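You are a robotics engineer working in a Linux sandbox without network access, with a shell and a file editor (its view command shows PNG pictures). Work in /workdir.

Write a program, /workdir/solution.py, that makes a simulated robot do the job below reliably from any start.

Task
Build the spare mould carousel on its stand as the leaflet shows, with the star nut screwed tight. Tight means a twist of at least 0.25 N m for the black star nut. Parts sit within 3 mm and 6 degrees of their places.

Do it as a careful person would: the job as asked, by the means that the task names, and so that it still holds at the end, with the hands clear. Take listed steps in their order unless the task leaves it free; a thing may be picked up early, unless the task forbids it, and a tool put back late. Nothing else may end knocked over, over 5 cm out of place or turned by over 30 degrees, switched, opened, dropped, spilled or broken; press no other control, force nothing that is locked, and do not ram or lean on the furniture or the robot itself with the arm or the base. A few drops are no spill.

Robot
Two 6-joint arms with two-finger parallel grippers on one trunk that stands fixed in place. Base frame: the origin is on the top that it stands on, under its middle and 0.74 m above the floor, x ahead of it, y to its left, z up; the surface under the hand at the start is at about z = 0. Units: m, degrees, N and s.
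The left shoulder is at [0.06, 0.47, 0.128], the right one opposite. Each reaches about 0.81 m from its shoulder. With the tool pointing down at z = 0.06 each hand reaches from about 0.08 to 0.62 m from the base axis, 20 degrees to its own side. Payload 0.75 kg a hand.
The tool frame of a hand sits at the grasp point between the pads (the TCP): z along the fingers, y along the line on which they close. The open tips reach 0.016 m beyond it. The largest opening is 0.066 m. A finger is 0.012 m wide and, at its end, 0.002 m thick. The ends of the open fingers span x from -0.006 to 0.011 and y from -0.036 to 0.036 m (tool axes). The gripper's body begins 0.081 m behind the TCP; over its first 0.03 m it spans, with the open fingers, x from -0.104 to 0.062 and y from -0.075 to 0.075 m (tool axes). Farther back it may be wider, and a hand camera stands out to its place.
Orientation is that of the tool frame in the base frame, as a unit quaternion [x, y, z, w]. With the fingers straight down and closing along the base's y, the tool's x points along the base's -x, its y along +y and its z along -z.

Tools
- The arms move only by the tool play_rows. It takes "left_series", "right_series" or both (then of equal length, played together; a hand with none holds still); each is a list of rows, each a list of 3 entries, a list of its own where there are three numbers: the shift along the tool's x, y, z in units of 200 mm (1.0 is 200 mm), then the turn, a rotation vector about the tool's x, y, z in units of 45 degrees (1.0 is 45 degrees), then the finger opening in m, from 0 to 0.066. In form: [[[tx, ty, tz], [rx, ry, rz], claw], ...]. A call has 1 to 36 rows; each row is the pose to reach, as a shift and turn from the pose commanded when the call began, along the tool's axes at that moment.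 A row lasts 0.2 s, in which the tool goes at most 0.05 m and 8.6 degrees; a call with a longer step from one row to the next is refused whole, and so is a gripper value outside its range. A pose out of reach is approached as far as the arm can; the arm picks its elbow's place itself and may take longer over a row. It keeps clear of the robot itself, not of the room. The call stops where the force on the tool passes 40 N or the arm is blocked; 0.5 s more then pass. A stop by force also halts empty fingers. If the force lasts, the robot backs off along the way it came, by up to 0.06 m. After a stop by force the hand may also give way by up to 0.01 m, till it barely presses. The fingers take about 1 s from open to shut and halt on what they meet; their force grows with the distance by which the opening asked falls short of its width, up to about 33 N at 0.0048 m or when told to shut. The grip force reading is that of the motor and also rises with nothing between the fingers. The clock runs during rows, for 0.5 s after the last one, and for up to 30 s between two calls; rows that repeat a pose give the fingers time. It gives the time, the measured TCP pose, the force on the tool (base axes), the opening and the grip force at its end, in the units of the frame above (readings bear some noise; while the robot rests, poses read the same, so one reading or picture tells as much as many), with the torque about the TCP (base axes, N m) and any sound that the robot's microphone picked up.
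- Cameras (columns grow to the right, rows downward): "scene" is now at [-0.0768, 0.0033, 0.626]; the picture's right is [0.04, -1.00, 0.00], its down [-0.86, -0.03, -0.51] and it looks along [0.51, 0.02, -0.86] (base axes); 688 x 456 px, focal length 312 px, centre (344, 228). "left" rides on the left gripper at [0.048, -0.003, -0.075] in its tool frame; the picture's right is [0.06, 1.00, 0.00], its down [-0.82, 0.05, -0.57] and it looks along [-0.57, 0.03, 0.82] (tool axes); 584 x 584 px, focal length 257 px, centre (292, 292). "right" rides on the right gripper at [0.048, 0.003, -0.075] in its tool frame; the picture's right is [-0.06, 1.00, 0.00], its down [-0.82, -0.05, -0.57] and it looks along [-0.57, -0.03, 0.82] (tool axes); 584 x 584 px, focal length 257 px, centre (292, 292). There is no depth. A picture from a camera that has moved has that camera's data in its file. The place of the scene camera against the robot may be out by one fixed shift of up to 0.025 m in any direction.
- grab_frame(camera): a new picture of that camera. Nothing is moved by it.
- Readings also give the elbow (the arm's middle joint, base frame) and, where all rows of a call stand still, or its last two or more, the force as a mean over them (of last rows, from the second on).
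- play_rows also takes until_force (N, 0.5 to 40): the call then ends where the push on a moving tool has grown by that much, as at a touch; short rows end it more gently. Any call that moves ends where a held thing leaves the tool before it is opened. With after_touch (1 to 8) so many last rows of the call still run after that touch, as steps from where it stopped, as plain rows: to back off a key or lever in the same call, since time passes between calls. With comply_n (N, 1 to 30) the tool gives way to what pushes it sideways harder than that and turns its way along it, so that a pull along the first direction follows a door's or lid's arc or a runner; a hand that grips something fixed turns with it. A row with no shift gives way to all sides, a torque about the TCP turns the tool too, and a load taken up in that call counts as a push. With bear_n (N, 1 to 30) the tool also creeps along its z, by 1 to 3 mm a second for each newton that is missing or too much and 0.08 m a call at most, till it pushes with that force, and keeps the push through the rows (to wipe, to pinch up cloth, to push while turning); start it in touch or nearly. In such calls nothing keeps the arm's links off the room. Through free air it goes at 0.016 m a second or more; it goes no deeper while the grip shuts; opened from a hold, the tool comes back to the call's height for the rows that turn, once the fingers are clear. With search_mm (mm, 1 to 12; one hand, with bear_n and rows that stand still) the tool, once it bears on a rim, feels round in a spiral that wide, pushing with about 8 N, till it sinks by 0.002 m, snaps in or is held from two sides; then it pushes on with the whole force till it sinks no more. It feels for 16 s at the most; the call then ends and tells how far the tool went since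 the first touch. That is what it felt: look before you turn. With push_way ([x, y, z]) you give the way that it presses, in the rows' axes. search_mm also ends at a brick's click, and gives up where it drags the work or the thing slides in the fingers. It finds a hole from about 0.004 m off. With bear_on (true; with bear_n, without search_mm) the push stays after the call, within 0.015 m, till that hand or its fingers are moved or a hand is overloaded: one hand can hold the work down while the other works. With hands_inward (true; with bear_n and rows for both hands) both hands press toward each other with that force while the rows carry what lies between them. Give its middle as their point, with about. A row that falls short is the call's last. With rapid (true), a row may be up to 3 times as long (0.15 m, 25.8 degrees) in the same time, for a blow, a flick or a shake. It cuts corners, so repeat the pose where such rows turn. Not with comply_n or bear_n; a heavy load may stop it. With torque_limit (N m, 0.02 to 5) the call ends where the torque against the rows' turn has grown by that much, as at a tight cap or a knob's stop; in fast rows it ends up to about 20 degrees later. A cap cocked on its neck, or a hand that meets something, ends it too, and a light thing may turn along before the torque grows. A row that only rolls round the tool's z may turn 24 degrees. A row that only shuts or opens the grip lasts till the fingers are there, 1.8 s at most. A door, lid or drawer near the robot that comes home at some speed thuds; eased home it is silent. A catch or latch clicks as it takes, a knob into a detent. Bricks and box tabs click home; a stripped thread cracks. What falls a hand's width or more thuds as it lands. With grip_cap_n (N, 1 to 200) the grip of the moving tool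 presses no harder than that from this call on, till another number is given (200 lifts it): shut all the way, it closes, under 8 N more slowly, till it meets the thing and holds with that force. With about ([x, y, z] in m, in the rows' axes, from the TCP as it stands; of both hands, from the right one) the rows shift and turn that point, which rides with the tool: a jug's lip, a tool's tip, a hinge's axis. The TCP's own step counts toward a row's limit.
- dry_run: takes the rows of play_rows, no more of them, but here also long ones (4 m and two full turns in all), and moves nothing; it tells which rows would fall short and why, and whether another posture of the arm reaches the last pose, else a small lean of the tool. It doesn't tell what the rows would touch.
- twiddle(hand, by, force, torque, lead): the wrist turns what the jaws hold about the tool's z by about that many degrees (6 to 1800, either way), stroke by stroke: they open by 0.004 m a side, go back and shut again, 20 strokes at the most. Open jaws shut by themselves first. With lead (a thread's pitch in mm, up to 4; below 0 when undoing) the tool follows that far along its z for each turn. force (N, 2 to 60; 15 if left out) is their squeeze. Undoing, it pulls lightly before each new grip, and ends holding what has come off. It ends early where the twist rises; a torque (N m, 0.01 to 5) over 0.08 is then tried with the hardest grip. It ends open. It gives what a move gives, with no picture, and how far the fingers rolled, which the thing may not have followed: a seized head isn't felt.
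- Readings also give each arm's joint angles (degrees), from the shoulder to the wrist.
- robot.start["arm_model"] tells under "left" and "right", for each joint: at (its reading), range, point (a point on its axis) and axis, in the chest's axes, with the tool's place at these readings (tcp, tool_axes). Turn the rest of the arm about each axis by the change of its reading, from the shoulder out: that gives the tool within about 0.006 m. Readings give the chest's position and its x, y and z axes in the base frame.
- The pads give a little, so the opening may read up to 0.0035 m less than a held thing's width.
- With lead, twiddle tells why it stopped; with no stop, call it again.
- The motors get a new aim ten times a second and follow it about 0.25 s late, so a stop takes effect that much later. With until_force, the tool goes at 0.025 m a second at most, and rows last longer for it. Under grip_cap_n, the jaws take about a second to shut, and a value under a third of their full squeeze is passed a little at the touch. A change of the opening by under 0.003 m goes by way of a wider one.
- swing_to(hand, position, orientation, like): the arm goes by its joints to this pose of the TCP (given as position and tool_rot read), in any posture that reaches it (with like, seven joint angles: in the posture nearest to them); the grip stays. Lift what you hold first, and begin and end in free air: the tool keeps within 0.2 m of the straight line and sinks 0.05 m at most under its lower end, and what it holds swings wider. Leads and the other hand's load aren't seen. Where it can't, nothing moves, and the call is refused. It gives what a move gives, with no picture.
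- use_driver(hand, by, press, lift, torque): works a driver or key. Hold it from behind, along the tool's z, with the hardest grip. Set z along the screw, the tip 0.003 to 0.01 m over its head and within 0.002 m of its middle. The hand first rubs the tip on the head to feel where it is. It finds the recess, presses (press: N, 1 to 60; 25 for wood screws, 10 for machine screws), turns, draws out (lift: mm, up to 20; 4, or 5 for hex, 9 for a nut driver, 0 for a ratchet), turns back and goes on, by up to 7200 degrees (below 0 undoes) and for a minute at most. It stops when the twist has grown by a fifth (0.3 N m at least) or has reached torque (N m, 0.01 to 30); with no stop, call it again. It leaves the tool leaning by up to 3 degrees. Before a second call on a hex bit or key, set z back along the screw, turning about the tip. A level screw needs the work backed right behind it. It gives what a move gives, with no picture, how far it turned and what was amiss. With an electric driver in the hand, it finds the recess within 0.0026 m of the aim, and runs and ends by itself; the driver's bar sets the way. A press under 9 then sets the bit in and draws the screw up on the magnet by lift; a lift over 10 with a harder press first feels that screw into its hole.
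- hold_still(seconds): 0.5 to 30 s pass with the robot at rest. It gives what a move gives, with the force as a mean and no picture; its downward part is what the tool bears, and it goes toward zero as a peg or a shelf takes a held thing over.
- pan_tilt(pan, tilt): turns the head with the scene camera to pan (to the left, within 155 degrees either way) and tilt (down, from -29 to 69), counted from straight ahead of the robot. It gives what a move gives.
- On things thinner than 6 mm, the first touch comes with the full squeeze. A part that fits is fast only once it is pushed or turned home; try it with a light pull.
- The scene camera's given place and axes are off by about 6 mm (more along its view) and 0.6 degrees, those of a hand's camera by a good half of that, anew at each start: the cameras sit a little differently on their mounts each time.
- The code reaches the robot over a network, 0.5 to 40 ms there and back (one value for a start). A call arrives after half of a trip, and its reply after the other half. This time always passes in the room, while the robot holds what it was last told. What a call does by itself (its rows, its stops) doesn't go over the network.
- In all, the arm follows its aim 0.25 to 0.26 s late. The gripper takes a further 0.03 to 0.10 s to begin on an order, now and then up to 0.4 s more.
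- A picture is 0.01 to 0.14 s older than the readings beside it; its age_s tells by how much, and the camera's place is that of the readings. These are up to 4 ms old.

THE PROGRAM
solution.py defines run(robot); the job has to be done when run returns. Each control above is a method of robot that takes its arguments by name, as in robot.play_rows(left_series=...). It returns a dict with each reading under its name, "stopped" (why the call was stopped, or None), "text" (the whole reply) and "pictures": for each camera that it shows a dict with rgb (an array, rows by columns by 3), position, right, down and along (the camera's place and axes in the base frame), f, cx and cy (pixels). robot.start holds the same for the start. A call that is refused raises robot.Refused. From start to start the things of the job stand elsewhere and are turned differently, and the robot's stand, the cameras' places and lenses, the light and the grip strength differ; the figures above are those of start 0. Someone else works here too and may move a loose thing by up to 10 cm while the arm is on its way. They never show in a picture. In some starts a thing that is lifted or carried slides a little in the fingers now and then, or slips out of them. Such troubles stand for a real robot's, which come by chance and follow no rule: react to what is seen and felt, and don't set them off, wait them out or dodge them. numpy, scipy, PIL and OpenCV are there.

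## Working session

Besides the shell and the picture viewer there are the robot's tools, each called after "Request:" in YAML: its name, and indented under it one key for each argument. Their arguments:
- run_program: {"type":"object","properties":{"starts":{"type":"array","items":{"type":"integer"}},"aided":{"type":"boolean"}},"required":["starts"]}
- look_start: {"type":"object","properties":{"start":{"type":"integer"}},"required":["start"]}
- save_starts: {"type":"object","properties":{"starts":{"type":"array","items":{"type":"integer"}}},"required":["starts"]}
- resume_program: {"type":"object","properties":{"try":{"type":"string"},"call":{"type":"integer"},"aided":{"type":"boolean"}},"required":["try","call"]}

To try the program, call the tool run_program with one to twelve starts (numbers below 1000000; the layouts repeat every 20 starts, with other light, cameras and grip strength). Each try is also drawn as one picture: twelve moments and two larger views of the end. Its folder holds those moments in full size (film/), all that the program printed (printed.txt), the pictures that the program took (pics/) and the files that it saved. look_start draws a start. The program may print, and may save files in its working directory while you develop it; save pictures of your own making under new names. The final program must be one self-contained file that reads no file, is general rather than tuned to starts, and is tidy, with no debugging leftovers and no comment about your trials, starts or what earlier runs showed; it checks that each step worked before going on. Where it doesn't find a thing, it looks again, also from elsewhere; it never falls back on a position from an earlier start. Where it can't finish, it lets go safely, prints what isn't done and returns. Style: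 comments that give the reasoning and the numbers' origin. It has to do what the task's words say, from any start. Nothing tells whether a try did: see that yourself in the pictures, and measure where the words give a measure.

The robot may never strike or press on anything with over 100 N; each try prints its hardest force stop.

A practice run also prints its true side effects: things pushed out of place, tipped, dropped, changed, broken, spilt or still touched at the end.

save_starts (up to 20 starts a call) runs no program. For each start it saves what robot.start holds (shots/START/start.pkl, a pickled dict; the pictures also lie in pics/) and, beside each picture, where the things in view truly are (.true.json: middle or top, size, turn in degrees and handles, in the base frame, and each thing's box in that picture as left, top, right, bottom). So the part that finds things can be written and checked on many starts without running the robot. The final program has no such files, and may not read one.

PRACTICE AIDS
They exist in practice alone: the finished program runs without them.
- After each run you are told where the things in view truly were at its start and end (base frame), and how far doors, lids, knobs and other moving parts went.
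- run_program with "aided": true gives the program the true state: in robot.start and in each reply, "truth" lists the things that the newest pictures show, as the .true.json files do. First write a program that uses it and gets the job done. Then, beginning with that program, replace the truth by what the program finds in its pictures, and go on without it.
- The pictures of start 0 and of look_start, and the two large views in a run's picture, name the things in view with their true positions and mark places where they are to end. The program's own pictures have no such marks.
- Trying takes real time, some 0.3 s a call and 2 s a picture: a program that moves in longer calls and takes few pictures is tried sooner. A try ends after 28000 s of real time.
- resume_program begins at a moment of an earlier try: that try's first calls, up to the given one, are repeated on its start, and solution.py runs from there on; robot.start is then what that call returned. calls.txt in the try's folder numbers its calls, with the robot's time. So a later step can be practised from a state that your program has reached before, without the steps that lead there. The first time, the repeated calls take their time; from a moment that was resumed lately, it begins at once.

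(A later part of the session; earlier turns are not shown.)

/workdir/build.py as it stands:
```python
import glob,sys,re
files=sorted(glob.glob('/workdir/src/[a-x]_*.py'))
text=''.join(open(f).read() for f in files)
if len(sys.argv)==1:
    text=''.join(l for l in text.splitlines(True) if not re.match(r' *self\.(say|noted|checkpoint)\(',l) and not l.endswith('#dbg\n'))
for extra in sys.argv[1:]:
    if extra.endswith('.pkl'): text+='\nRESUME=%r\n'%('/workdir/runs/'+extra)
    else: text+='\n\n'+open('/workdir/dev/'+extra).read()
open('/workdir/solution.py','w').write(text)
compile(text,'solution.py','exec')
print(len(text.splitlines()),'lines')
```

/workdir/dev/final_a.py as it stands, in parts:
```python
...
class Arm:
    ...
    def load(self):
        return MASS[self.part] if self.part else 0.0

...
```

Request:
run_program:
  starts: [200,221,242,263,284,305,326,347,368,389]

```text
start 200: the program ran to its end; ended at 1123 s after 431 calls; force stops 0; side effects: none; picture: runs/025_start200/film.png
truly, at the start (base frame, m): brass thrust ring middle [0.493, 0.387, 0.005], turned -124.0 degrees; index plate middle [0.172, 0.246, 0.019], turned 10.0 degrees; nylon cup mould middle [0.415, -0.02, 0.024], turned -173.0 degrees; brass ejector middle [0.109, 0.003, 0.011], turned 154.0 degrees; nylon cup mould middle [0.197, -0.148, 0.024], turned -14.0 degrees; brass ejector middle [0.582, -0.287, 0.011], turned -127.0 degrees; nylon cup mould middle [0.317, -0.121, 0.024], turned -174.0 degrees; brass ejector middle [0.112, -0.179, 0.011], turned -26.0 degrees; nylon cup mould middle [0.301, -0.214, 0.024], turned 164.0 degrees; brass ejector middle [0.489, -0.252, 0.011], turned -92.0 degrees; nylon cup mould middle [0.194, 0.016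, 0.024], turned 98.0 degrees; brass ejector middle [0.15, -0.276, 0.011], turned 138.0 degrees; blue clamp bell middle [0.433, -0.167, 0.025], turned 120.0 degrees; black star nut middle [0.383, 0.156, 0.01], turned -58.0 degrees; carousel leaflet middle [0.615, 0.04, 0.133], turned -91.0 degrees; guide pillar middle [0.42, 0.455, 0.066], turned -90.0 degrees
truly, at the end (base frame, m): index plate middle [0.32, 0.05, 0.078], turned -17.0 degrees; nylon cup mould middle [0.34, 0.113, 0.084], turned 175.0 degrees; brass ejector middle [0.34, 0.112, 0.057], turned 35.0 degrees; nylon cup mould middle [0.266, 0.088, 0.084], turned 8.0 degrees; brass ejector middle [0.341, -0.012, 0.057], turned -107.0 degrees; nylon cup mould middle [0.341, -0.012, 0.084], turned -128.0 degrees; brass ejector middle [0.267, 0.011, 0.057], turned -153.0 degrees; nylon cup mould middle [0.386, 0.051, 0.084], turned 87.0 degrees; brass ejector middle [0.267, 0.088, 0.057], turned 80.0 degrees; nylon cup mould middle [0.267, 0.011, 0.084], turned 69.0 degrees; brass ejector middle [0.387, 0.052, 0.057], turned 157.0 degrees; blue clamp bell middle [0.32, 0.05, 0.098], turned -169.0 degrees; black star nut middle [0.32, 0.05, 0.133], turned 50.0 degrees; guide pillar middle [0.42, 0.455, 0.066], turned -90.0 degrees; guide pillar middle [0.42, 0.505, 0.066], turned -90.0 degrees; brass guide bush middle [0.337, 0.47, 0.013], turned -90.0 degrees
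Trying again: the cup mould has slipped out of the fingers.
Trying again: the ejector has slipped out of the fingers.
The carousel is built and its nut is tight.

start 221: the program ran to its end; ended at 1279 s after 488 calls; force stops 0; side effects: none; picture: runs/025_start221/film.png
truly, at the start (base frame, m): brass thrust ring middle [0.588, 0.39, 0.005], turned 96.0 degrees; index plate middle [0.18, 0.209, 0.019], turned 112.0 degrees; nylon cup mould middle [0.462, -0.157, 0.024], turned -124.0 degrees; brass ejector middle [0.317, -0.026, 0.016], turned -2.0 degrees; nylon cup mould middle [0.492, -0.38, 0.024], turned 151.0 degrees; brass ejector middle [0.167, -0.29, 0.011], turned -163.0 degrees; nylon cup mould middle [0.102, 0.02, 0.024], turned -14.0 degrees; brass ejector middle [0.253, -0.099, 0.011], turned -165.0 degrees; nylon cup mould middle [0.143, -0.143, 0.024], turned -160.0 degrees; brass ejector middle [0.296, -0.37, 0.011], turned 10.0 degrees; nylon cup mould middle [0.273, -0.214, 0.024], turned -156.0 degrees; brass ejector middle [0.38, -0.034, 0.011], turned 28.0 degrees; blue clamp bell middle [0.556, -0.27, 0.025], turned -24.0 degrees; black star nut middle [0.426, 0.155, 0.01], turned 28.0 degrees; carousel leaflet middle [0.622, 0.054, 0.133], turned -90.0 degrees; guide pillar middle [0.42, 0.455, 0.066], turned -90.0 degrees
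truly, at the end (base frame, m): index plate middle [0.32, 0.05, 0.078], turned 126.0 degrees; nylon cup mould middle [0.34, -0.012, 0.084], turned -104.0 degrees; brass ejector middle [0.341, 0.113, 0.057], turned 65.0 degrees; nylon cup mould middle [0.386, 0.049, 0.084], turned 120.0 degrees; brass ejector middle [0.386, 0.049, 0.057], turned -86.0 degrees; nylon cup mould middle [0.267, 0.089, 0.084], turned 74.0 degrees; brass ejector middle [0.34, -0.012, 0.057], turned -100.0 degrees; nylon cup mould middle [0.341, 0.113, 0.084], turned -131.0 degrees; brass ejector middle [0.267, 0.012, 0.057], turned 59.0 degrees; nylon cup mould middle [0.267, 0.012, 0.084], turned -151.0 degrees; brass ejector middle [0.267, 0.089, 0.057], turned 98.0 degrees; blue clamp bell middle [0.32, 0.05, 0.098], turned 6.0 degrees; black star nut middle [0.32, 0.05, 0.133], turned -131.0 degrees; guide pillar middle [0.42, 0.455, 0.066], turned -90.0 degrees; guide pillar middle [0.42, 0.505, 0.066], turned -90.0 degrees; brass guide bush middle [0.337, 0.47, 0.013], turned -90.0 degrees
Trying again: the ejector has slipped out of the fingers.
Trying again: the cup mould has slipped out of the fingers.
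Trying again: the ejector has slipped out of the fingers.
The carousel is built and its nut is tight.

start 242: the program ran to its end; ended at 1224 s after 509 calls; force stops 0; side effects: none; picture: runs/025_start242/film.png
truly, at the start (base frame, m): brass thrust ring middle [0.599, 0.329, 0.005], turned 153.0 degrees; index plate middle [0.267, 0.283, 0.019], turned 72.0 degrees; nylon cup mould middle [0.436, -0.079, 0.024], turned 53.0 degrees; brass ejector middle [0.126, -0.318, 0.011], turned 153.0 degrees; nylon cup mould middle [0.076, -0.138, 0.024], turned -2.0 degrees; brass ejector middle [0.363, -0.344, 0.011], turned -7.0 degrees; nylon cup mould middle [0.125, -0.012, 0.024], turned -71.0 degrees; brass ejector middle [0.391, -0.181, 0.011], turned 153.0 degrees; nylon cup mould middle [0.435, 0.043, 0.024], turned -118.0 degrees; brass ejector middle [0.54, -0.321, 0.011], turned -91.0 degrees; nylon cup mould middle [0.221, 0.098, 0.024], turned -95.0 degrees; brass ejector middle [0.595, -0.256, 0.011], turned 58.0 degrees; blue clamp bell middle [0.236, -0.11, 0.025], turned 6.0 degrees; black star nut middle [0.434, 0.183, 0.01], turned -86.0 degrees; carousel leaflet middle [0.614, 0.05, 0.133], turned -90.0 degrees
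truly, at the end (base frame, m): index plate middle [0.32, 0.05, 0.078], turned 54.0 degrees; nylon cup mould middle [0.386, 0.049, 0.084], turned 92.0 degrees; brass ejector middle [0.34, 0.112, 0.057], turned 124.0 degrees; nylon cup mould middle [0.34, -0.013, 0.084], turned 36.0 degrees; brass ejector middle [0.266, 0.089, 0.057], turned -42.0 degrees; nylon cup mould middle [0.267, 0.011, 0.084], turned -67.0 degrees; brass ejector middle [0.386, 0.049, 0.057], turned -173.0 degrees; nylon cup mould middle [0.34, 0.112, 0.083], turned -126.0 degrees; brass ejector middle [0.34, -0.013, 0.057], turned -150.0 degrees; nylon cup mould middle [0.267, 0.089, 0.083], turned -75.0 degrees; brass ejector middle [0.266, 0.012, 0.057], turned -94.0 degrees; blue clamp bell middle [0.32, 0.05, 0.098], turned 16.0 degrees; black star nut middle [0.32, 0.05, 0.133], turned 51.0 degrees; guide pillar middle [0.42, 0.455, 0.066], turned -90.0 degrees; guide pillar middle [0.42, 0.505, 0.066], turned -90.0 degrees; brass guide bush middle [0.337, 0.47, 0.013], turned -90.0 degrees
Trying again: the thrust ring does not go in.
The carousel is built and its nut is tight.

start 263: the program ran to its end; ended at 906 s after 363 calls; force stops 0; side effects: none; picture: runs/025_start263/film.png
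truly, at the start (base frame, m): brass thrust ring middle [0.517, 0.287, 0.005], turned -71.0 degrees; index plate middle [0.153, 0.227, 0.019], turned -105.0 degrees; nylon cup mould middle [0.132, 0.023, 0.024], turned 113.0 degrees; brass ejector middle [0.209, -0.16, 0.011], turned 81.0 degrees; nylon cup mould middle [0.297, -0.421, 0.024], turned 115.0 degrees; brass ejector middle [0.139, -0.081, 0.011], turned 10.0 degrees; nylon cup mould middle [0.39, -0.117, 0.024], turned -8.0 degrees; brass ejector middle [0.449, -0.407, 0.011], turned 109.0 degrees; nylon cup mould middle [0.319, -0.267, 0.024], turned -56.0 degrees; brass ejector middle [0.215, -0.414, 0.011], turned -125.0 degrees; nylon cup mould middle [0.383, 0.041, 0.024], turned 179.0 degrees; brass ejector middle [0.295, -0.163, 0.011], turned -161.0 degrees; blue clamp bell middle [0.469, -0.281, 0.025], turned 141.0 degrees; black star nut middle [0.352, 0.228, 0.01], turned -31.0 degrees; guide pillar middle [0.37, 0.455, 0.066], turned -90.0 degrees; guide pillar middle [0.37, 0.405, 0.066], turned -90.0 degrees
truly, at the end (base frame, m): index plate middle [0.27, 0.0, 0.078], turned -90.0 degrees; nylon cup mould middle [0.216, 0.038, 0.083], turned 116.0 degrees; brass ejector middle [0.29, 0.062, 0.057], turned 161.0 degrees; nylon cup mould middle [0.336, 0.0, 0.084], turned 39.0 degrees; brass ejector middle [0.336, -0.001, 0.057], turned 155.0 degrees; nylon cup mould middle [0.29, -0.063, 0.084], turned -1.0 degrees; brass ejector middle [0.29, -0.062, 0.057], turned -120.0 degrees; nylon cup mould middle [0.217, -0.04, 0.083], turned -54.0 degrees; brass ejector middle [0.216, 0.038, 0.057], turned 40.0 degrees; nylon cup mould middle [0.29, 0.062, 0.084], turned 177.0 degrees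; brass ejector middle [0.217, -0.04, 0.057], turned 115.0 degrees; blue clamp bell middle [0.27, 0.0, 0.098], turned -163.0 degrees; black star nut middle [0.27, 0.0, 0.133], turned 47.0 degrees; guide pillar middle [0.37, 0.455, 0.066], turned -90.0 degrees; guide pillar middle [0.37, 0.405, 0.066], turned -90.0 degrees; blue die spring middle [0.287, 0.49, 0.025], turned -90.0 degrees
The carousel is built and its nut is tight.

start 284: the program ran to its end; ended at 1229 s after 455 calls; force stops 0; side effects: none; picture: runs/025_start284/film.png
truly, at the start (base frame, m): brass thrust ring middle [0.476, 0.356, 0.005], turned -160.0 degrees; index plate middle [0.2, 0.185, 0.019], turned -137.0 degrees; nylon cup mould middle [0.436, 0.104, 0.024], turned 124.0 degrees; brass ejector middle [0.123, -0.292, 0.011], turned -51.0 degrees; nylon cup mould middle [0.439, -0.285, 0.024], turned -34.0 degrees; brass ejector middle [0.556, -0.428, 0.011], turned 38.0 degrees; nylon cup mould middle [0.614, -0.333, 0.024], turned 91.0 degrees; brass ejector middle [0.353, -0.144, 0.011], turned -161.0 degrees; nylon cup mould middle [0.336, -0.239, 0.024], turned -73.0 degrees; brass ejector middle [0.222, -0.171, 0.011], turned 118.0 degrees; nylon cup mould middle [0.445, -0.041, 0.024], turned -102.0 degrees; brass ejector middle [0.181, -0.42, 0.011], turned -2.0 degrees; blue clamp bell middle [0.239, -0.068, 0.025], turned 143.0 degrees; black star nut middle [0.492, 0.223, 0.01], turned -102.0 degrees; curling punch leaflet middle [0.404, -0.7, 0.133], turned -90.0 degrees; carousel leaflet middle [0.61, -0.057, 0.133], turned -91.0 degrees
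truly, at the end (base frame, m): index plate middle [0.32, 0.0, 0.078], turned -162.0 degrees; nylon cup mould middle [0.341, 0.063, 0.083], turned 124.0 degrees; brass ejector middle [0.341, 0.063, 0.057], turned 168.0 degrees; nylon cup mould middle [0.267, -0.038, 0.084], turned -36.0 degrees; brass ejector middle [0.266, -0.038, 0.057], turned 64.0 degrees; nylon cup mould middle [0.386, 0.0, 0.084], turned 158.0 degrees; brass ejector middle [0.267, 0.04, 0.057], turned 105.0 degrees; nylon cup mould middle [0.267, 0.04, 0.083], turned 18.0 degrees; brass ejector middle [0.34, -0.062, 0.057], turned -153.0 degrees; nylon cup mould middle [0.34, -0.062, 0.084], turned -96.0 degrees; brass ejector middle [0.386, 0.0, 0.057], turned 98.0 degrees; blue clamp bell middle [0.32, 0.0, 0.098], turned 147.0 degrees; black star nut middle [0.32, 0.0, 0.133], turned 157.0 degrees; guide pillar middle [0.42, 0.405, 0.066], turned -90.0 degrees; guide pillar middle [0.42, 0.455, 0.066], turned -90.0 degrees; blue die spring middle [0.337, 0.49, 0.025], turned -90.0 degrees
Trying again: the clamp bell is not where it was.
Trying again: the ejector has slipped out of the fingers.
The carousel is built and its nut is tight.

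start 305: the program ran to its end; ended at 1035 s after 405 calls; force stops 0; side effects: none; picture: runs/025_start305/film.png
truly, at the start (base frame, m): brass thrust ring middle [0.527, 0.272, 0.005], turned -85.0 degrees; index plate middle [0.305, 0.29, 0.019], turned -74.0 degrees; nylon cup mould middle [0.226, -0.093, 0.024], turned -133.0 degrees; brass ejector middle [0.188, 0.003, 0.011], turned -107.0 degrees; nylon cup mould middle [0.211, -0.393, 0.024], turned 32.0 degrees; brass ejector middle [0.535, -0.369, 0.011], turned 92.0 degrees; nylon cup mould middle [0.253, -0.211, 0.024], turned -19.0 degrees; brass ejector middle [0.121, -0.193, 0.011], turned -41.0 degrees; nylon cup mould middle [0.181, 0.104, 0.024], turned -160.0 degrees; brass ejector middle [0.414, -0.032, 0.011], turned -130.0 degrees; nylon cup mould middle [0.413, 0.095, 0.024], turned -39.0 degrees; brass ejector middle [0.396, -0.385, 0.011], turned -152.0 degrees; blue clamp bell middle [0.396, -0.204, 0.025], turned -93.0 degrees; black star nut middle [0.483, 0.452, 0.01], turned -101.0 degrees; carousel leaflet middle [0.6, 0.018, 0.133], turned -91.0 degrees; guide pillar middle [0.42, 0.455, 0.066], turned -90.0 degrees
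truly, at the end (base frame, m): index plate middle [0.32, 0.05, 0.078], turned -90.0 degrees; nylon cup mould middle [0.341, -0.012, 0.083], turned -117.0 degrees; brass ejector middle [0.34, 0.114, 0.057], turned -75.0 degrees; nylon cup mould middle [0.386, 0.05, 0.084], turned -28.0 degrees; brass ejector middle [0.341, -0.012, 0.057], turned -133.0 degrees; nylon cup mould middle [0.267, 0.011, 0.083], turned -29.0 degrees; brass ejector middle [0.266, 0.088, 0.057], turned 98.0 degrees; nylon cup mould middle [0.266, 0.088, 0.083], turned -148.0 degrees; brass ejector middle [0.387, 0.05, 0.057], turned -167.0 degrees; nylon cup mould middle [0.34, 0.113, 0.084], turned -37.0 degrees; brass ejector middle [0.267, 0.011, 0.057], turned -126.0 degrees; blue clamp bell middle [0.32, 0.05, 0.098], turned -126.0 degrees; black star nut middle [0.32, 0.05, 0.133], turned -72.0 degrees; guide pillar middle [0.42, 0.455, 0.066], turned -90.0 degrees; guide pillar middle [0.42, 0.505, 0.066], turned -90.0 degrees; brass guide bush middle [0.337, 0.47, 0.013], turned -90.0 degrees
Trying again: the star nut is not where it was.
The carousel is built and its nut is tight.

start 326: the program ran to its end; ended at 1258 s after 485 calls; force stops 0; side effects: none; picture: runs/025_start326/film.png
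truly, at the start (base frame, m): brass thrust ring middle [0.445, 0.092, 0.005], turned 28.0 degrees; index plate middle [0.139, 0.266, 0.019], turned 137.0 degrees; nylon cup mould middle [0.146, 0.042, 0.024], turned -103.0 degrees; brass ejector middle [0.286, -0.027, 0.011], turned 76.0 degrees; nylon cup mould middle [0.154, -0.068, 0.024], turned 19.0 degrees; brass ejector middle [0.578, -0.299, 0.011], turned 161.0 degrees; nylon cup mould middle [0.271, -0.118, 0.024], turned -57.0 degrees; brass ejector middle [0.082, -0.161, 0.011], turned -84.0 degrees; nylon cup mould middle [0.313, -0.219, 0.024], turned -76.0 degrees; brass ejector middle [0.375, -0.36, 0.011], turned -142.0 degrees; nylon cup mould middle [0.405, -0.042, 0.024], turned 12.0 degrees; brass ejector middle [0.513, -0.346, 0.011], turned -5.0 degrees; blue clamp bell middle [0.449, -0.211, 0.025], turned -20.0 degrees; black star nut middle [0.562, 0.374, 0.01], turned 36.0 degrees; guide pillar middle [0.42, 0.455, 0.066], turned -90.0 degrees; guide pillar middle [0.42, 0.505, 0.066], turned -90.0 degrees
truly, at the end (base frame, m): index plate middle [0.32, 0.05, 0.078], turned 126.0 degrees; nylon cup mould middle [0.266, 0.088, 0.084], turned -88.0 degrees; brass ejector middle [0.267, 0.088, 0.057], turned 101.0 degrees; nylon cup mould middle [0.341, -0.012, 0.084], turned 55.0 degrees; brass ejector middle [0.387, 0.051, 0.057], turned -56.0 degrees; nylon cup mould middle [0.386, 0.051, 0.084], turned -145.0 degrees; brass ejector middle [0.341, -0.012, 0.057], turned 96.0 degrees; nylon cup mould middle [0.34, 0.113, 0.084], turned -131.0 degrees; brass ejector middle [0.34, 0.114, 0.057], turned 149.0 degrees; nylon cup mould middle [0.267, 0.011, 0.084], turned 11.0 degrees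; brass ejector middle [0.267, 0.011, 0.057], turned 72.0 degrees; blue clamp bell middle [0.32, 0.05, 0.098], turned -21.0 degrees; black star nut middle [0.32, 0.05, 0.133], turned 92.0 degrees; guide pillar middle [0.42, 0.455, 0.066], turned -90.0 degrees; guide pillar middle [0.42, 0.505, 0.066], turned -90.0 degrees; brass guide bush middle [0.337, 0.47, 0.013], turned -90.0 degrees
Trying again: the ejector does not go in.
The carousel is built and its nut is tight.

start 347: the program ran to its end; ended at 1051 s after 454 calls; force stops 0; side effects: none; picture: runs/025_start347/film.png
truly, at the start (base frame, m): brass thrust ring middle [0.348, 0.374, 0.005], turned 176.0 degrees; index plate middle [0.162, 0.216, 0.019], turned 118.0 degrees; nylon cup mould middle [0.052, -0.225, 0.024], turned -21.0 degrees; brass ejector middle [0.564, -0.369, 0.011], turned -43.0 degrees; nylon cup mould middle [0.2, -0.162, 0.024], turned -91.0 degrees; brass ejector middle [0.286, -0.104, 0.011], turned 78.0 degrees; nylon cup mould middle [0.124, 0.011, 0.024], turned -133.0 degrees; brass ejector middle [0.365, 0.002, 0.016], turned 11.0 degrees; nylon cup mould middle [0.196, -0.377, 0.024], turned -5.0 degrees; brass ejector middle [0.09, -0.106, 0.011], turned 114.0 degrees; nylon cup mould middle [0.611, -0.206, 0.024], turned -141.0 degrees; brass ejector middle [0.339, -0.187, 0.011], turned -138.0 degrees; blue clamp bell middle [0.434, -0.148, 0.025], turned 116.0 degrees; black star nut middle [0.348, 0.164, 0.01], turned -45.0 degrees; carousel leaflet middle [0.616, 0.084, 0.133], turned -89.0 degrees
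truly, at the end (base frame, m): index plate middle [0.32, 0.05, 0.078], turned 126.0 degrees; nylon cup mould middle [0.267, 0.011, 0.084], turned -44.0 degrees; brass ejector middle [0.387, 0.05, 0.057], turned 100.0 degrees; nylon cup mould middle [0.386, 0.05, 0.084], turned -127.0 degrees; brass ejector middle [0.266, 0.089, 0.057], turned 113.0 degrees; nylon cup mould middle [0.266, 0.089, 0.083], turned -106.0 degrees; brass ejector middle [0.341, -0.012, 0.057], turned -148.0 degrees; nylon cup mould middle [0.341, -0.013, 0.084], turned -86.0 degrees; brass ejector middle [0.266, 0.012, 0.057], turned 54.0 degrees; nylon cup mould middle [0.34, 0.113, 0.083], turned -129.0 degrees; brass ejector middle [0.34, 0.113, 0.057], turned 169.0 degrees; blue clamp bell middle [0.32, 0.05, 0.098], turned 119.0 degrees; black star nut middle [0.32, 0.05, 0.133], turned 51.0 degrees; guide pillar middle [0.42, 0.455, 0.066], turned -90.0 degrees; guide pillar middle [0.42, 0.505, 0.066], turned -90.0 degrees; brass guide bush middle [0.337, 0.47, 0.013], turned -90.0 degrees
The carousel is built and its nut is tight.

start 368: the program ran to its end; ended at 1035 s after 395 calls; force stops 0; side effects: none; picture: runs/025_start368/film.png
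truly, at the start (base frame, m): brass thrust ring middle [0.524, 0.333, 0.005], turned 148.0 degrees; index plate middle [0.218, 0.209, 0.019], turned -41.0 degrees; nylon cup mould middle [0.155, -0.007, 0.024], turned -109.0 degrees; brass ejector middle [0.223, -0.225, 0.011], turned -86.0 degrees; nylon cup mould middle [0.192, -0.124, 0.024], turned -132.0 degrees; brass ejector middle [0.574, -0.375, 0.011], turned 97.0 degrees; nylon cup mould middle [0.567, -0.268, 0.024], turned 52.0 degrees; brass ejector middle [0.395, -0.345, 0.011], turned -68.0 degrees; nylon cup mould middle [0.313, -0.113, 0.024], turned -5.0 degrees; brass ejector middle [0.038, -0.174, 0.011], turned 176.0 degrees; nylon cup mould middle [0.209, -0.414, 0.024], turned -66.0 degrees; brass ejector middle [0.282, -0.008, 0.011], turned -108.0 degrees; blue clamp bell middle [0.42, -0.103, 0.025], turned -71.0 degrees; black star nut middle [0.415, 0.098, 0.01], turned -152.0 degrees; carousel leaflet middle [0.61, 0.053, 0.133], turned -91.0 degrees; curling punch leaflet middle [0.404, -0.65, 0.133], turned -90.0 degrees
truly, at the end (base frame, m): index plate middle [0.32, 0.05, 0.078], turned -18.0 degrees; nylon cup mould middle [0.266, 0.089, 0.084], turned -91.0 degrees; brass ejector middle [0.34, 0.114, 0.057], turned 145.0 degrees; nylon cup mould middle [0.34, -0.012, 0.083], turned -98.0 degrees; brass ejector middle [0.34, -0.012, 0.057], turned -148.0 degrees; nylon cup mould middle [0.267, 0.012, 0.083], turned 80.0 degrees; brass ejector middle [0.267, 0.012, 0.057], turned 154.0 degrees; nylon cup mould middle [0.34, 0.113, 0.084], turned -71.0 degrees; brass ejector middle [0.266, 0.089, 0.057], turned -90.0 degrees; nylon cup mould middle [0.386, 0.051, 0.083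], turned 158.0 degrees; brass ejector middle [0.386, 0.05, 0.057], turned -136.0 degrees; blue clamp bell middle [0.32, 0.05, 0.098], turned -72.0 degrees; black star nut middle [0.32, 0.05, 0.133], turned -86.0 degrees; guide pillar middle [0.42, 0.455, 0.066], turned -90.0 degrees; guide pillar middle [0.42, 0.505, 0.066], turned -90.0 degrees; brass guide bush middle [0.337, 0.47, 0.013], turned -90.0 degrees
Trying again: the ejector is not where it was.
The carousel is built and its nut is tight.

start 389: the program ran to its end; ended at 1283 s after 523 calls; force stops 0; side effects: none; picture: runs/025_start389/film.png
truly, at the start (base frame, m): brass thrust ring middle [0.504, 0.388, 0.005], turned -83.0 degrees; index plate middle [0.229, 0.253, 0.019], turned 125.0 degrees; nylon cup mould middle [0.124, -0.345, 0.024], turned 180.0 degrees; brass ejector middle [0.605, -0.316, 0.011], turned 168.0 degrees; nylon cup mould middle [0.345, -0.382, 0.024], turned 16.0 degrees; brass ejector middle [0.243, -0.183, 0.011], turned 84.0 degrees; nylon cup mould middle [0.253, -0.065, 0.024], turned 124.0 degrees; brass ejector middle [0.096, -0.27, 0.011], turned 95.0 degrees; nylon cup mould middle [0.115, -0.053, 0.024], turned 96.0 degrees; brass ejector middle [0.567, -0.214, 0.011], turned 83.0 degrees; nylon cup mould middle [0.337, -0.169, 0.024], turned 176.0 degrees; brass ejector middle [0.481, -0.353, 0.011], turned 7.0 degrees; blue clamp bell middle [0.406, -0.054, 0.025], turned 110.0 degrees; black star nut middle [0.427, 0.062, 0.01], turned 101.0 degrees; curling punch leaflet middle [0.404, -0.65, 0.133], turned -90.0 degrees; carousel leaflet middle [0.603, 0.036, 0.133], turned -91.0 degrees
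truly, at the end (base frame, m): index plate middle [0.32, 0.05, 0.078], turned 127.0 degrees; nylon cup mould middle [0.386, 0.051, 0.084], turned 133.0 degrees; brass ejector middle [0.341, -0.012, 0.057], turned -127.0 degrees; nylon cup mould middle [0.266, 0.089, 0.084], turned 138.0 degrees; brass ejector middle [0.341, 0.113, 0.057], turned 160.0 degrees; nylon cup mould middle [0.341, -0.012, 0.084], turned 155.0 degrees; brass ejector middle [0.267, 0.089, 0.057], turned 146.0 degrees; nylon cup mould middle [0.34, 0.113, 0.084], turned 150.0 degrees; brass ejector middle [0.386, 0.051, 0.057], turned 151.0 degrees; nylon cup mould middle [0.267, 0.011, 0.084], turned 178.0 degrees; brass ejector middle [0.267, 0.011, 0.057], turned 94.0 degrees; blue clamp bell middle [0.32, 0.05, 0.098], turned 159.0 degrees; black star nut middle [0.32, 0.05, 0.133], turned 172.0 degrees; guide pillar middle [0.42, 0.455, 0.066], turned -90.0 degrees; guide pillar middle [0.42, 0.505, 0.066], turned -90.0 degrees; brass guide bush middle [0.337, 0.47, 0.013], turned -90.0 degrees
The carousel is built and its nut is tight.
```

```bash
cd /workdir && ls runs/025_start242 && for d in runs/025_*; do echo $d; grep -n "torque_limit" $d/calls.txt | tail -2 | cut -c1-260; done; tail -12 runs/025_start242/calls.txt | cut -c1-200
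```

```text
calls.txt
film
film.png
pics
printed.txt
solution.py
runs/025_start200
runs/025_start221
runs/025_start242
runs/025_start263
runs/025_start284
runs/025_start305
runs/025_start326
runs/025_start347
runs/025_start368
runs/025_start389
498 1196.2 s play_rows
499 1198.4 s play_rows
500 1200.0 s play_rows
501 1201.1 s play_rows
502 1202.6 s play_rows
503 1209.4 s play_rows
504 1210.7 s play_rows
505 1212.9 s play_rows
506 1212.9 s grab_frame
507 1218.2 s play_rows
508 1218.9 s swing_to
509 1223.6 s play_rows
```

View /workdir/runs/025_start242/film.png

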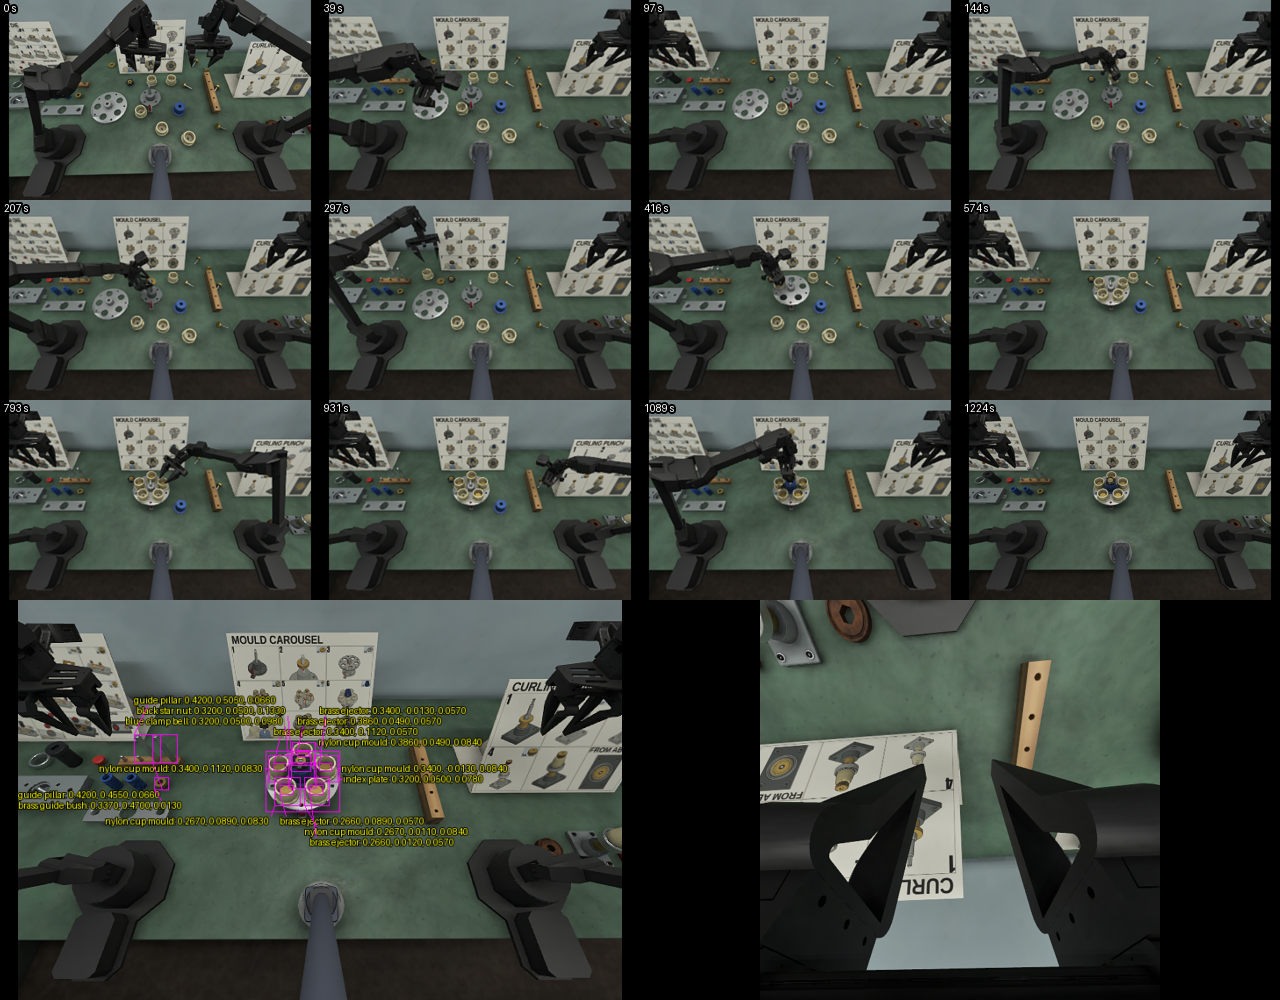

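```bash
cd /workdir && cat > dev/t70.py <<'E'
import pickle,sys,glob,numpy as np
for d in sys.argv[1:]:
    calls=pickle.load(open(d+'/calls.pkl','rb'))
    idx=[i for i,(n,k,r) in enumerate(calls) if k.get('torque_limit')==0.48]
    if not idx: continue
    i=idx[-1]; side='left' if 'left_series' in calls[i][1] else 'right'
    out=[]
    for j in range(i-8,min(i+4,len(calls))):
        n,k,r=calls[j]
        nut=[t for t in (r.get('truth') or []) if 'nut' in str(t.get('name',t.get('what','')))]
        if j==i-8 and d==sys.argv[1]: print(nut, list(r.keys()))
        a=None
        if nut:
            t=nut[0]; a=[t[x] for x in t if 'turn' in x][0]
        out.append('%s%s a=%s q=%.0f tz=%.2f'%(n[:4],k.get('torque_limit',''),a,r[side+'_joint angles'][-1],r[side+'_torque'][2]))
    print(d[-8:],' | '.join(out[3:11]))
E
python3 dev/t70.py runs/024_* runs/023_* runs/022_*
```

```text
[{'name': 'black star nut', 'centre': [0.32, 0.05, 0.133], 'size': [0.047, 0.047, 0.02], 'yaw': -149.0, 'tilt': 0, 'foot_top_z': [0.123, 0.143]}] ['stopped', 'text', 'time_s', 'left_position', 'left_tool_rot', 'left_wrist_force', 'left_torque', 'left_width', 'left_grasp_force', 'left_joint angles', 'left_elbow', 'right_position', 'right_tool_rot', 'right_wrist_force', 'right_torque', 'right_width', 'right_grasp_force', 'right_joint angles', 'right_elbow', "left joints allow a turn about the tool's z of", 'chest position', 'chest axes', 'head pan, tilt', 'truth']Traceback (most recent call last):
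  File "/workdir/dev/t70.py", line 14, in <module>
    t=nut[0]; a=[t[x] for x in t if 'turn' in x][0]
                ~~~~~~~~~~~~~~~~~~~~~~~~~~~~~~~~^^^
IndexError: list index out of range
```

```bash
cd /workdir && sed -i "s/a=\[t\[x\] for x in t if 'turn' in x\]\[0\]/a=t['yaw']/; /print(nut, list/d" dev/t70.py && python3 dev/t70.py runs/024_* runs/023_* runs/022_*
```

```text
Traceback (most recent call last):
  File "/workdir/dev/t70.py", line 14, in <module>
    out.append('%s%s a=%s q=%.0f tz=%.2f'%(n[:4],k.get('torque_limit',''),a,r[side+'_joint angles'][-1],r[side+'_torque'][2]))
                                                                            ~^^^^^^^^^^^^^^^^^^^^^^
KeyError: 'left_joint angles'
```

```bash
cd /workdir && sed -i "s/        nut=\[t for/        if side+'_torque' not in r: continue\n        nut=[t for/" dev/t70.py && python3 dev/t70.py runs/024_* runs/023_* runs/022_*
```

```text
start160 play a=-149.0 q=135 tz=0.01 | play0.2 a=126.0 q=50 tz=-0.29 | play a=126.0 q=52 tz=-0.02 | play a=126.0 q=112 tz=-0.01 | play a=126.0 q=112 tz=0.02 | play0.48 a=112.0 q=98 tz=-0.02 | play a=112.0 q=98 tz=-0.03 | play a=112.0 q=98 tz=0.04
start161 play a=-35.0 q=135 tz=-0.02 | play0.2 a=-128.0 q=42 tz=-0.31 | play a=-127.0 q=44 tz=-0.02 | play a=-127.0 q=164 tz=0.01 | play a=-127.0 q=164 tz=0.04 | play0.48 a=-148.0 q=144 tz=-0.09 | play a=-148.0 q=145 tz=-0.02 | play a=-148.0 q=145 tz=0.04
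start163 play a=139.0 q=135 tz=-0.04 | play0.2 a=56.0 q=52 tz=-0.32 | play a=56.0 q=54 tz=0.06 | play a=56.0 q=114 tz=0.01 | play a=56.0 q=114 tz=-0.05 | play0.48 a=43.0 q=99 tz=-0.12 | play a=44.0 q=100 tz=-0.02 | play a=44.0 q=100 tz=-0.02
start165 play a=21.0 q=135 tz=-0.04 | play0.2 a=-56.0 q=58 tz=-0.31 | play a=-56.0 q=60 tz=0.00 | play a=-56.0 q=120 tz=-0.01 | play a=-56.0 q=120 tz=-0.02 | play0.48 a=-73.0 q=103 tz=-0.08 | play a=-73.0 q=103 tz=0.00 | play a=-73.0 q=103 tz=-0.02
start167 play a=147.0 q=135 tz=0.00 | play0.2 a=65.0 q=53 tz=-0.37 | play a=65.0 q=54 tz=0.02 | play a=65.0 q=114 tz=0.01 | play a=65.0 q=115 tz=0.00 | play0.48 a=49.0 q=94 tz=-0.03 | play a=49.0 q=94 tz=-0.03 | play a=49.0 q=94 tz=0.03
start171 play a=-96.0 q=135 tz=-0.04 | play0.2 a=-174.0 q=57 tz=-0.28 | play a=-174.0 q=59 tz=-0.02 | play a=-174.0 q=119 tz=0.03 | play a=-174.0 q=119 tz=0.02 | play0.48 a=171.0 q=104 tz=-0.11 | play a=171.0 q=104 tz=-0.06 | play a=171.0 q=104 tz=-0.03
start178 play a=21.0 q=135 tz=-0.01 | play0.2 a=-56.0 q=59 tz=-0.29 | play a=-56.0 q=61 tz=-0.01 | play a=-56.0 q=121 tz=-0.01 | play a=-56.0 q=121 tz=0.02 | play0.48 a=-72.0 q=90 tz=-0.12 | play a=-72.0 q=91 tz=-0.04 | play a=-72.0 q=92 tz=0.02
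start179 play a=85.0 q=135 tz=0.01 | play0.2 a=6.0 q=55 tz=-0.32 | play a=6.0 q=57 tz=0.02 | play a=6.0 q=117 tz=-0.09 | play a=6.0 q=117 tz=-0.01 | play0.48 a=-7.0 q=104 tz=0.03 | play a=-7.0 q=104 tz=0.01 | play a=-7.0 q=104 tz=0.03
start141 play a=-35.0 q=135 tz=-0.04 | play0.2 a=-115.0 q=55 tz=-0.39 | play a=-115.0 q=57 tz=-0.04 | play a=-115.0 q=117 tz=0.01 | play a=-115.0 q=117 tz=-0.07 | play0.48 a=-128.0 q=97 tz=-0.02 | play a=-128.0 q=97 tz=-0.02 | play a=-128.0 q=98 tz=0.00
start143 play a=138.0 q=135 tz=0.04 | play0.2 a=2.0 q=-2 tz=-0.32 | play a=2.0 q=0 tz=-0.03 | play a=2.0 q=120 tz=0.01 | play a=2.0 q=120 tz=-0.03 | play0.48 a=-12.0 q=106 tz=-0.03 | play a=-12.0 q=106 tz=0.00 | play a=-12.0 q=106 tz=0.03
start144 play a=22.0 q=135 tz=-0.07 | play0.2 a=-60.0 q=53 tz=-0.31 | play a=-60.0 q=55 tz=-0.01 | play a=-60.0 q=114 tz=-0.02 | play a=-60.0 q=115 tz=0.00 | play0.48 a=-81.0 q=94 tz=0.01 | play a=-81.0 q=95 tz=-0.01 | play a=-81.0 q=95 tz=0.03
start146 play a=-155.0 q=135 tz=0.04 | play0.2 a=122.0 q=55 tz=-0.37 | play a=122.0 q=57 tz=-0.05 | play a=122.0 q=117 tz=0.00 | play a=122.0 q=117 tz=-0.04 | play0.48 a=113.0 q=107 tz=-0.03 | play a=113.0 q=107 tz=-0.01 | play a=113.0 q=108 tz=-0.04
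start147 play a=148.0 q=135 tz=-0.03 | play0.2 a=57.0 q=44 tz=-0.28 | play a=57.0 q=46 tz=0.01 | play a=57.0 q=106 tz=-0.04 | play a=57.0 q=106 tz=0.00 | play0.48 a=35.0 q=80 tz=-0.31 | play a=35.0 q=81 tz=-0.02 | play a=35.0 q=81 tz=0.03
start148 play a=28.0 q=135 tz=0.04 | play0.2 a=-71.0 q=38 tz=-0.30 | play a=-71.0 q=38 tz=0.01 | play a=-71.0 q=159 tz=0.01 | play a=-71.0 q=159 tz=-0.11 | play0.48 a=-83.0 q=142 tz=-0.04 | play a=-83.0 q=142 tz=0.03 | play a=-83.0 q=142 tz=-0.02
start149 play a=-96.0 q=135 tz=0.04 | play0.2 a=172.0 q=42 tz=-0.30 | play a=172.0 q=44 tz=-0.04 | play a=172.0 q=164 tz=0.01 | play a=172.0 q=164 tz=0.03 | play0.48 a=158.0 q=150 tz=-0.11 | play a=158.0 q=150 tz=-0.07 | play a=158.0 q=150 tz=-0.04
start150 play a=-94.0 q=135 tz=-0.01 | play0.2 a=-172.0 q=56 tz=-0.29 | play a=-172.0 q=58 tz=-0.04 | play a=-172.0 q=118 tz=0.01 | play a=-172.0 q=118 tz=0.01 | play0.48 a=168.0 q=99 tz=-0.25 | play a=168.0 q=100 tz=-0.02 | play a=168.0 q=100 tz=0.00
start151 play a=-93.0 q=135 tz=0.04 | play0.2 a=-173.0 q=52 tz=-0.29 | play a=-173.0 q=54 tz=-0.03 | play a=-173.0 q=114 tz=-0.02 | play a=-173.0 q=114 tz=0.00 | play0.48 a=172.0 q=99 tz=-0.10 | play a=172.0 q=99 tz=-0.05 | play a=172.0 q=99 tz=0.00
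start152 play a=-129.0 q=112 tz=0.00 | play0.2 a=-121.0 q=108 tz=-0.38 | play a=-121.0 q=110 tz=0.00 | play a=-121.0 q=110 tz=0.01 | play a=-121.0 q=110 tz=-0.01 | play0.48 a=-130.0 q=96 tz=-0.06 | play a=-130.0 q=97 tz=0.02 | play a=-130.0 q=97 tz=0.00
start154 play a=-30.0 q=135 tz=-0.01 | play0.2 a=-110.0 q=53 tz=-0.28 | play a=-110.0 q=54 tz=-0.01 | play a=-110.0 q=114 tz=0.00 | play a=-110.0 q=114 tz=0.02 | play0.48 a=-127.0 q=97 tz=-0.15 | play a=-127.0 q=97 tz=-0.03 | play a=-127.0 q=98 tz=0.07
start157 play a=-161.0 q=135 tz=0.03 | play0.2 a=106.0 q=46 tz=-0.33 | play a=107.0 q=48 tz=-0.03 | play a=107.0 q=108 tz=0.01 | play a=107.0 q=108 tz=0.01 | play0.48 a=100.0 q=85 tz=-0.03 | play a=100.0 q=85 tz=-0.04 | play a=100.0 q=85 tz=0.00
start120 play a=151.0 q=135 tz=0.00 | play0.2 a=68.0 q=51 tz=-0.33 | play a=68.0 q=51 tz=0.01 | play a=68.0 q=113 tz=0.00 | play a=68.0 q=113 tz=-0.03 | play0.48 a=53.0 q=94 tz=-0.22 | play a=53.0 q=94 tz=-0.01 | play a=53.0 q=96 tz=0.01
start122 play a=139.0 q=135 tz=0.00 | play0.2 a=48.0 q=44 tz=-0.33 | play a=48.0 q=46 tz=-0.03 | play a=48.0 q=106 tz=-0.01 | play a=48.0 q=106 tz=-0.12 | play0.48 a=36.0 q=87 tz=-0.02 | play a=36.0 q=87 tz=-0.02 | play a=36.0 q=88 tz=-0.01
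start125 play a=21.0 q=135 tz=0.02 | play0.2 a=-58.0 q=56 tz=-0.34 | play a=-58.0 q=57 tz=-0.03 | play a=-58.0 q=117 tz=0.01 | play a=-58.0 q=118 tz=-0.07 | play0.48 a=-71.0 q=105 tz=-0.04 | play a=-71.0 q=105 tz=-0.07 | play a=-71.0 q=105 tz=-0.03
start133 play a=-40.0 q=135 tz=0.06 | play0.2 a=-141.0 q=34 tz=-0.34 | play a=-141.0 q=36 tz=0.02 | play a=-141.0 q=156 tz=0.00 | play a=-141.0 q=156 tz=-0.01 | play0.48 a=-156.0 q=141 tz=-0.28 | play a=-156.0 q=143 tz=0.04 | play a=-156.0 q=143 tz=-0.01
start135 play a=-97.0 q=135 tz=0.01 | play0.2 a=165.0 q=36 tz=-0.29 | play a=165.0 q=37 tz=-0.02 | play a=165.0 q=157 tz=-0.02 | play a=165.0 q=157 tz=-0.04 | play0.48 a=148.0 q=130 tz=-0.05 | play a=148.0 q=130 tz=0.01 | play a=148.0 q=130 tz=0.02
start136 play a=-161.0 q=135 tz=0.03 | play0.2 a=119.0 q=56 tz=-0.35 | play a=119.0 q=58 tz=-0.02 | play a=119.0 q=118 tz=0.00 | play a=119.0 q=118 tz=0.01 | play0.48 a=108.0 q=107 tz=-0.05 | play a=108.0 q=107 tz=-0.02 | play a=108.0 q=107 tz=-0.02
```

```bash
cd /workdir && cat > solution.py <<'E'
import numpy as np
def run(robot):
    def rows(turns, claw, **k):
        return robot.play_rows(left_series=[[[0,0,0],[0,0,t/45],claw] for t in turns], **k)
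    def tell(tag, r):
        g = robot.grab_frame(camera='left')
        nut = [t['yaw'] for t in g.get('truth', []) if 'nut' in t['name']]
        print(tag, 'nut', nut, 'q6', r['left_joint angles'][-1], 'tz', r['left_torque'][2], 'w', r['left_width'], (r['stopped'] or '')[:22])
    tell('open', rows([0,0,0], 0.066))
    for limit in (0.25, 0.3, 0.35, 0.4, 0.45):
        rows([0,0,0], 0.066)
        rows([0,0,0], 0.0)
        tell('limit %.2f' % limit, rows(np.arange(1, 31)*0.7, 0.0, torque_limit=limit))
E
tail -9 runs/023_start157/calls.txt; tail -9 runs/025_start389/calls.txt
```

```text
438 1065.4 s play_rows
439 1066.9 s play_rows
440 1071.9 s play_rows
441 1073.2 s play_rows
442 1075.4 s play_rows
443 1075.4 s grab_frame
444 1080.8 s play_rows
445 1081.5 s swing_to
446 1086.3 s play_rows
515 1260.9 s play_rows
516 1262.4 s play_rows
517 1268.5 s play_rows
518 1269.9 s play_rows
519 1272.0 s play_rows
520 1272.0 s grab_frame
521 1277.1 s play_rows
522 1277.9 s swing_to
523 1282.9 s play_rows
```

Request:
resume_program:
  try: "023_start157"
  call: 441
  aided: true

```text
start 157: the program ran to its end; ended at 1101 s after 22 calls; force stops 0; side effects: set nut is still touched; picture: runs/026_start157/film.png
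truly, at the start (base frame, m): brass thrust ring middle [0.373, 0.163, 0.005], turned -133.0 degrees; index plate middle [0.177, 0.264, 0.019], turned 34.0 degrees; nylon cup mould middle [0.105, -0.023, 0.024], turned -28.0 degrees; brass ejector middle [0.419, -0.366, 0.011], turned 8.0 degrees; nylon cup mould middle [0.159, -0.198, 0.024], turned -177.0 degrees; brass ejector middle [0.363, -0.205, 0.011], turned 63.0 degrees; nylon cup mould middle [0.405, -0.021, 0.024], turned -26.0 degrees; brass ejector middle [0.239, -0.249, 0.011], turned 112.0 degrees; nylon cup mould middle [0.21, -0.407, 0.024], turned -174.0 degrees; brass ejector middle [0.29, -0.062, 0.011], turned -91.0 degrees; nylon cup mould middle [0.466, -0.121, 0.024], turned -93.0 degrees; brass ejector middle [0.591, -0.305, 0.011], turned -55.0 degrees; blue clamp bell middle [0.536, -0.222, 0.025], turned -178.0 degrees; black star nut middle [0.454, 0.105, 0.01], turned -76.0 degrees; carousel leaflet middle [0.614, 0.05, 0.133], turned -90.0 degrees
truly, at the end (base frame, m): index plate middle [0.32, 0.05, 0.078], turned 54.0 degrees; nylon cup mould middle [0.385, 0.05, 0.084], turned 14.0 degrees; brass ejector middle [0.266, 0.011, 0.057], turned 61.0 degrees; nylon cup mould middle [0.266, 0.089, 0.084], turned 138.0 degrees; brass ejector middle [0.266, 0.089, 0.057], turned 177.0 degrees; nylon cup mould middle [0.266, 0.011, 0.084], turned -40.0 degrees; brass ejector middle [0.34, 0.112, 0.057], turned 168.0 degrees; nylon cup mould middle [0.34, 0.113, 0.084], turned 91.0 degrees; brass ejector middle [0.385, 0.05, 0.057], turned 95.0 degrees; nylon cup mould middle [0.34, -0.013, 0.084], turned -77.0 degrees; brass ejector middle [0.34, -0.013, 0.057], turned 87.0 degrees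; blue clamp bell middle [0.32, 0.05, 0.098], turned -157.0 degrees; black star nut middle [0.32, 0.05, 0.133], turned 98.0 degrees; carousel leaflet middle [0.614, 0.05, 0.133], turned -90.0 degrees; curling punch leaflet middle [0.404, -0.65, 0.133], turned -90.0 degrees; worn curling die middle [0.135, -0.585, 0.008], turned -78.0 degrees
open nut [99.0] q6 85.0 tz 0.0 w 0.066 
limit 0.25 nut [99.0] q6 84.9 tz -0.01 w 0.045 stopped in row 4 (left
limit 0.30 nut [99.0] q6 84.9 tz 0.01 w 0.0447 stopped in row 5 (left
limit 0.35 nut [99.0] q6 84.8 tz 0.01 w 0.045 stopped in row 5 (left
limit 0.40 nut [99.0] q6 84.6 tz 0.0 w 0.045 stopped in row 6 (left
limit 0.45 nut [98.0] q6 83.8 tz -0.01 w 0.0451 stopped in row 7 (left
```

Request:
resume_program:
  try: "025_start389"
  call: 518
  aided: true

```text
start 389: the program ran to its end; ended at 1297 s after 22 calls; force stops 0; side effects: set nut is still touched; picture: runs/027_start389/film.png
truly, at the start (base frame, m): brass thrust ring middle [0.504, 0.388, 0.005], turned -83.0 degrees; index plate middle [0.229, 0.253, 0.019], turned 125.0 degrees; nylon cup mould middle [0.124, -0.345, 0.024], turned 180.0 degrees; brass ejector middle [0.605, -0.316, 0.011], turned 168.0 degrees; nylon cup mould middle [0.345, -0.382, 0.024], turned 16.0 degrees; brass ejector middle [0.243, -0.183, 0.011], turned 84.0 degrees; nylon cup mould middle [0.253, -0.065, 0.024], turned 124.0 degrees; brass ejector middle [0.096, -0.27, 0.011], turned 95.0 degrees; nylon cup mould middle [0.115, -0.053, 0.024], turned 96.0 degrees; brass ejector middle [0.567, -0.214, 0.011], turned 83.0 degrees; nylon cup mould middle [0.337, -0.169, 0.024], turned 176.0 degrees; brass ejector middle [0.481, -0.353, 0.011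], turned 7.0 degrees; blue clamp bell middle [0.406, -0.054, 0.025], turned 110.0 degrees; black star nut middle [0.427, 0.062, 0.01], turned 101.0 degrees; curling punch leaflet middle [0.404, -0.65, 0.133], turned -90.0 degrees; carousel leaflet middle [0.603, 0.036, 0.133], turned -91.0 degrees
truly, at the end (base frame, m): index plate middle [0.32, 0.05, 0.078], turned 127.0 degrees; nylon cup mould middle [0.386, 0.051, 0.084], turned 133.0 degrees; brass ejector middle [0.341, -0.013, 0.057], turned -127.0 degrees; nylon cup mould middle [0.266, 0.089, 0.084], turned 138.0 degrees; brass ejector middle [0.341, 0.113, 0.057], turned 157.0 degrees; nylon cup mould middle [0.341, -0.013, 0.084], turned 155.0 degrees; brass ejector middle [0.267, 0.089, 0.057], turned 147.0 degrees; nylon cup mould middle [0.341, 0.113, 0.084], turned 150.0 degrees; brass ejector middle [0.386, 0.051, 0.057], turned 141.0 degrees; nylon cup mould middle [0.267, 0.011, 0.084], turned 178.0 degrees; brass ejector middle [0.267, 0.011, 0.057], turned 90.0 degrees; blue clamp bell middle [0.32, 0.05, 0.098], turned 159.0 degrees; black star nut middle [0.32, 0.05, 0.133], turned 154.0 degrees; carousel leaflet middle [0.603, 0.036, 0.133], turned -91.0 degrees; curling punch leaflet middle [0.404, -0.65, 0.133], turned -90.0 degrees; worn curling die middle [0.135, -0.585, 0.008], turned -78.0 degrees
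open nut [155.0] q6 86.2 tz -0.04 w 0.0659 
limit 0.25 nut [155.0] q6 86.2 tz 0.02 w 0.045 stopped in row 4 (left
limit 0.30 nut [155.0] q6 86.1 tz -0.06 w 0.0452 stopped in row 5 (left
limit 0.35 nut [155.0] q6 85.8 tz 0.03 w 0.045 stopped in row 5 (left
limit 0.40 nut [155.0] q6 85.5 tz 0.02 w 0.045 stopped in row 6 (left
limit 0.45 nut [154.0] q6 85.0 tz 0.02 w 0.045 stopped in row 7 (left
```

```bash
cd /workdir && python3 build.py && md5sum solution.py dev/final_a.py runs/025_start200/solution.py
```

```text
2089 lines
2e7376477086553d4791af4f86638df0  solution.py
2e7376477086553d4791af4f86638df0  dev/final_a.py
2e7376477086553d4791af4f86638df0  runs/025_start200/solution.py
```

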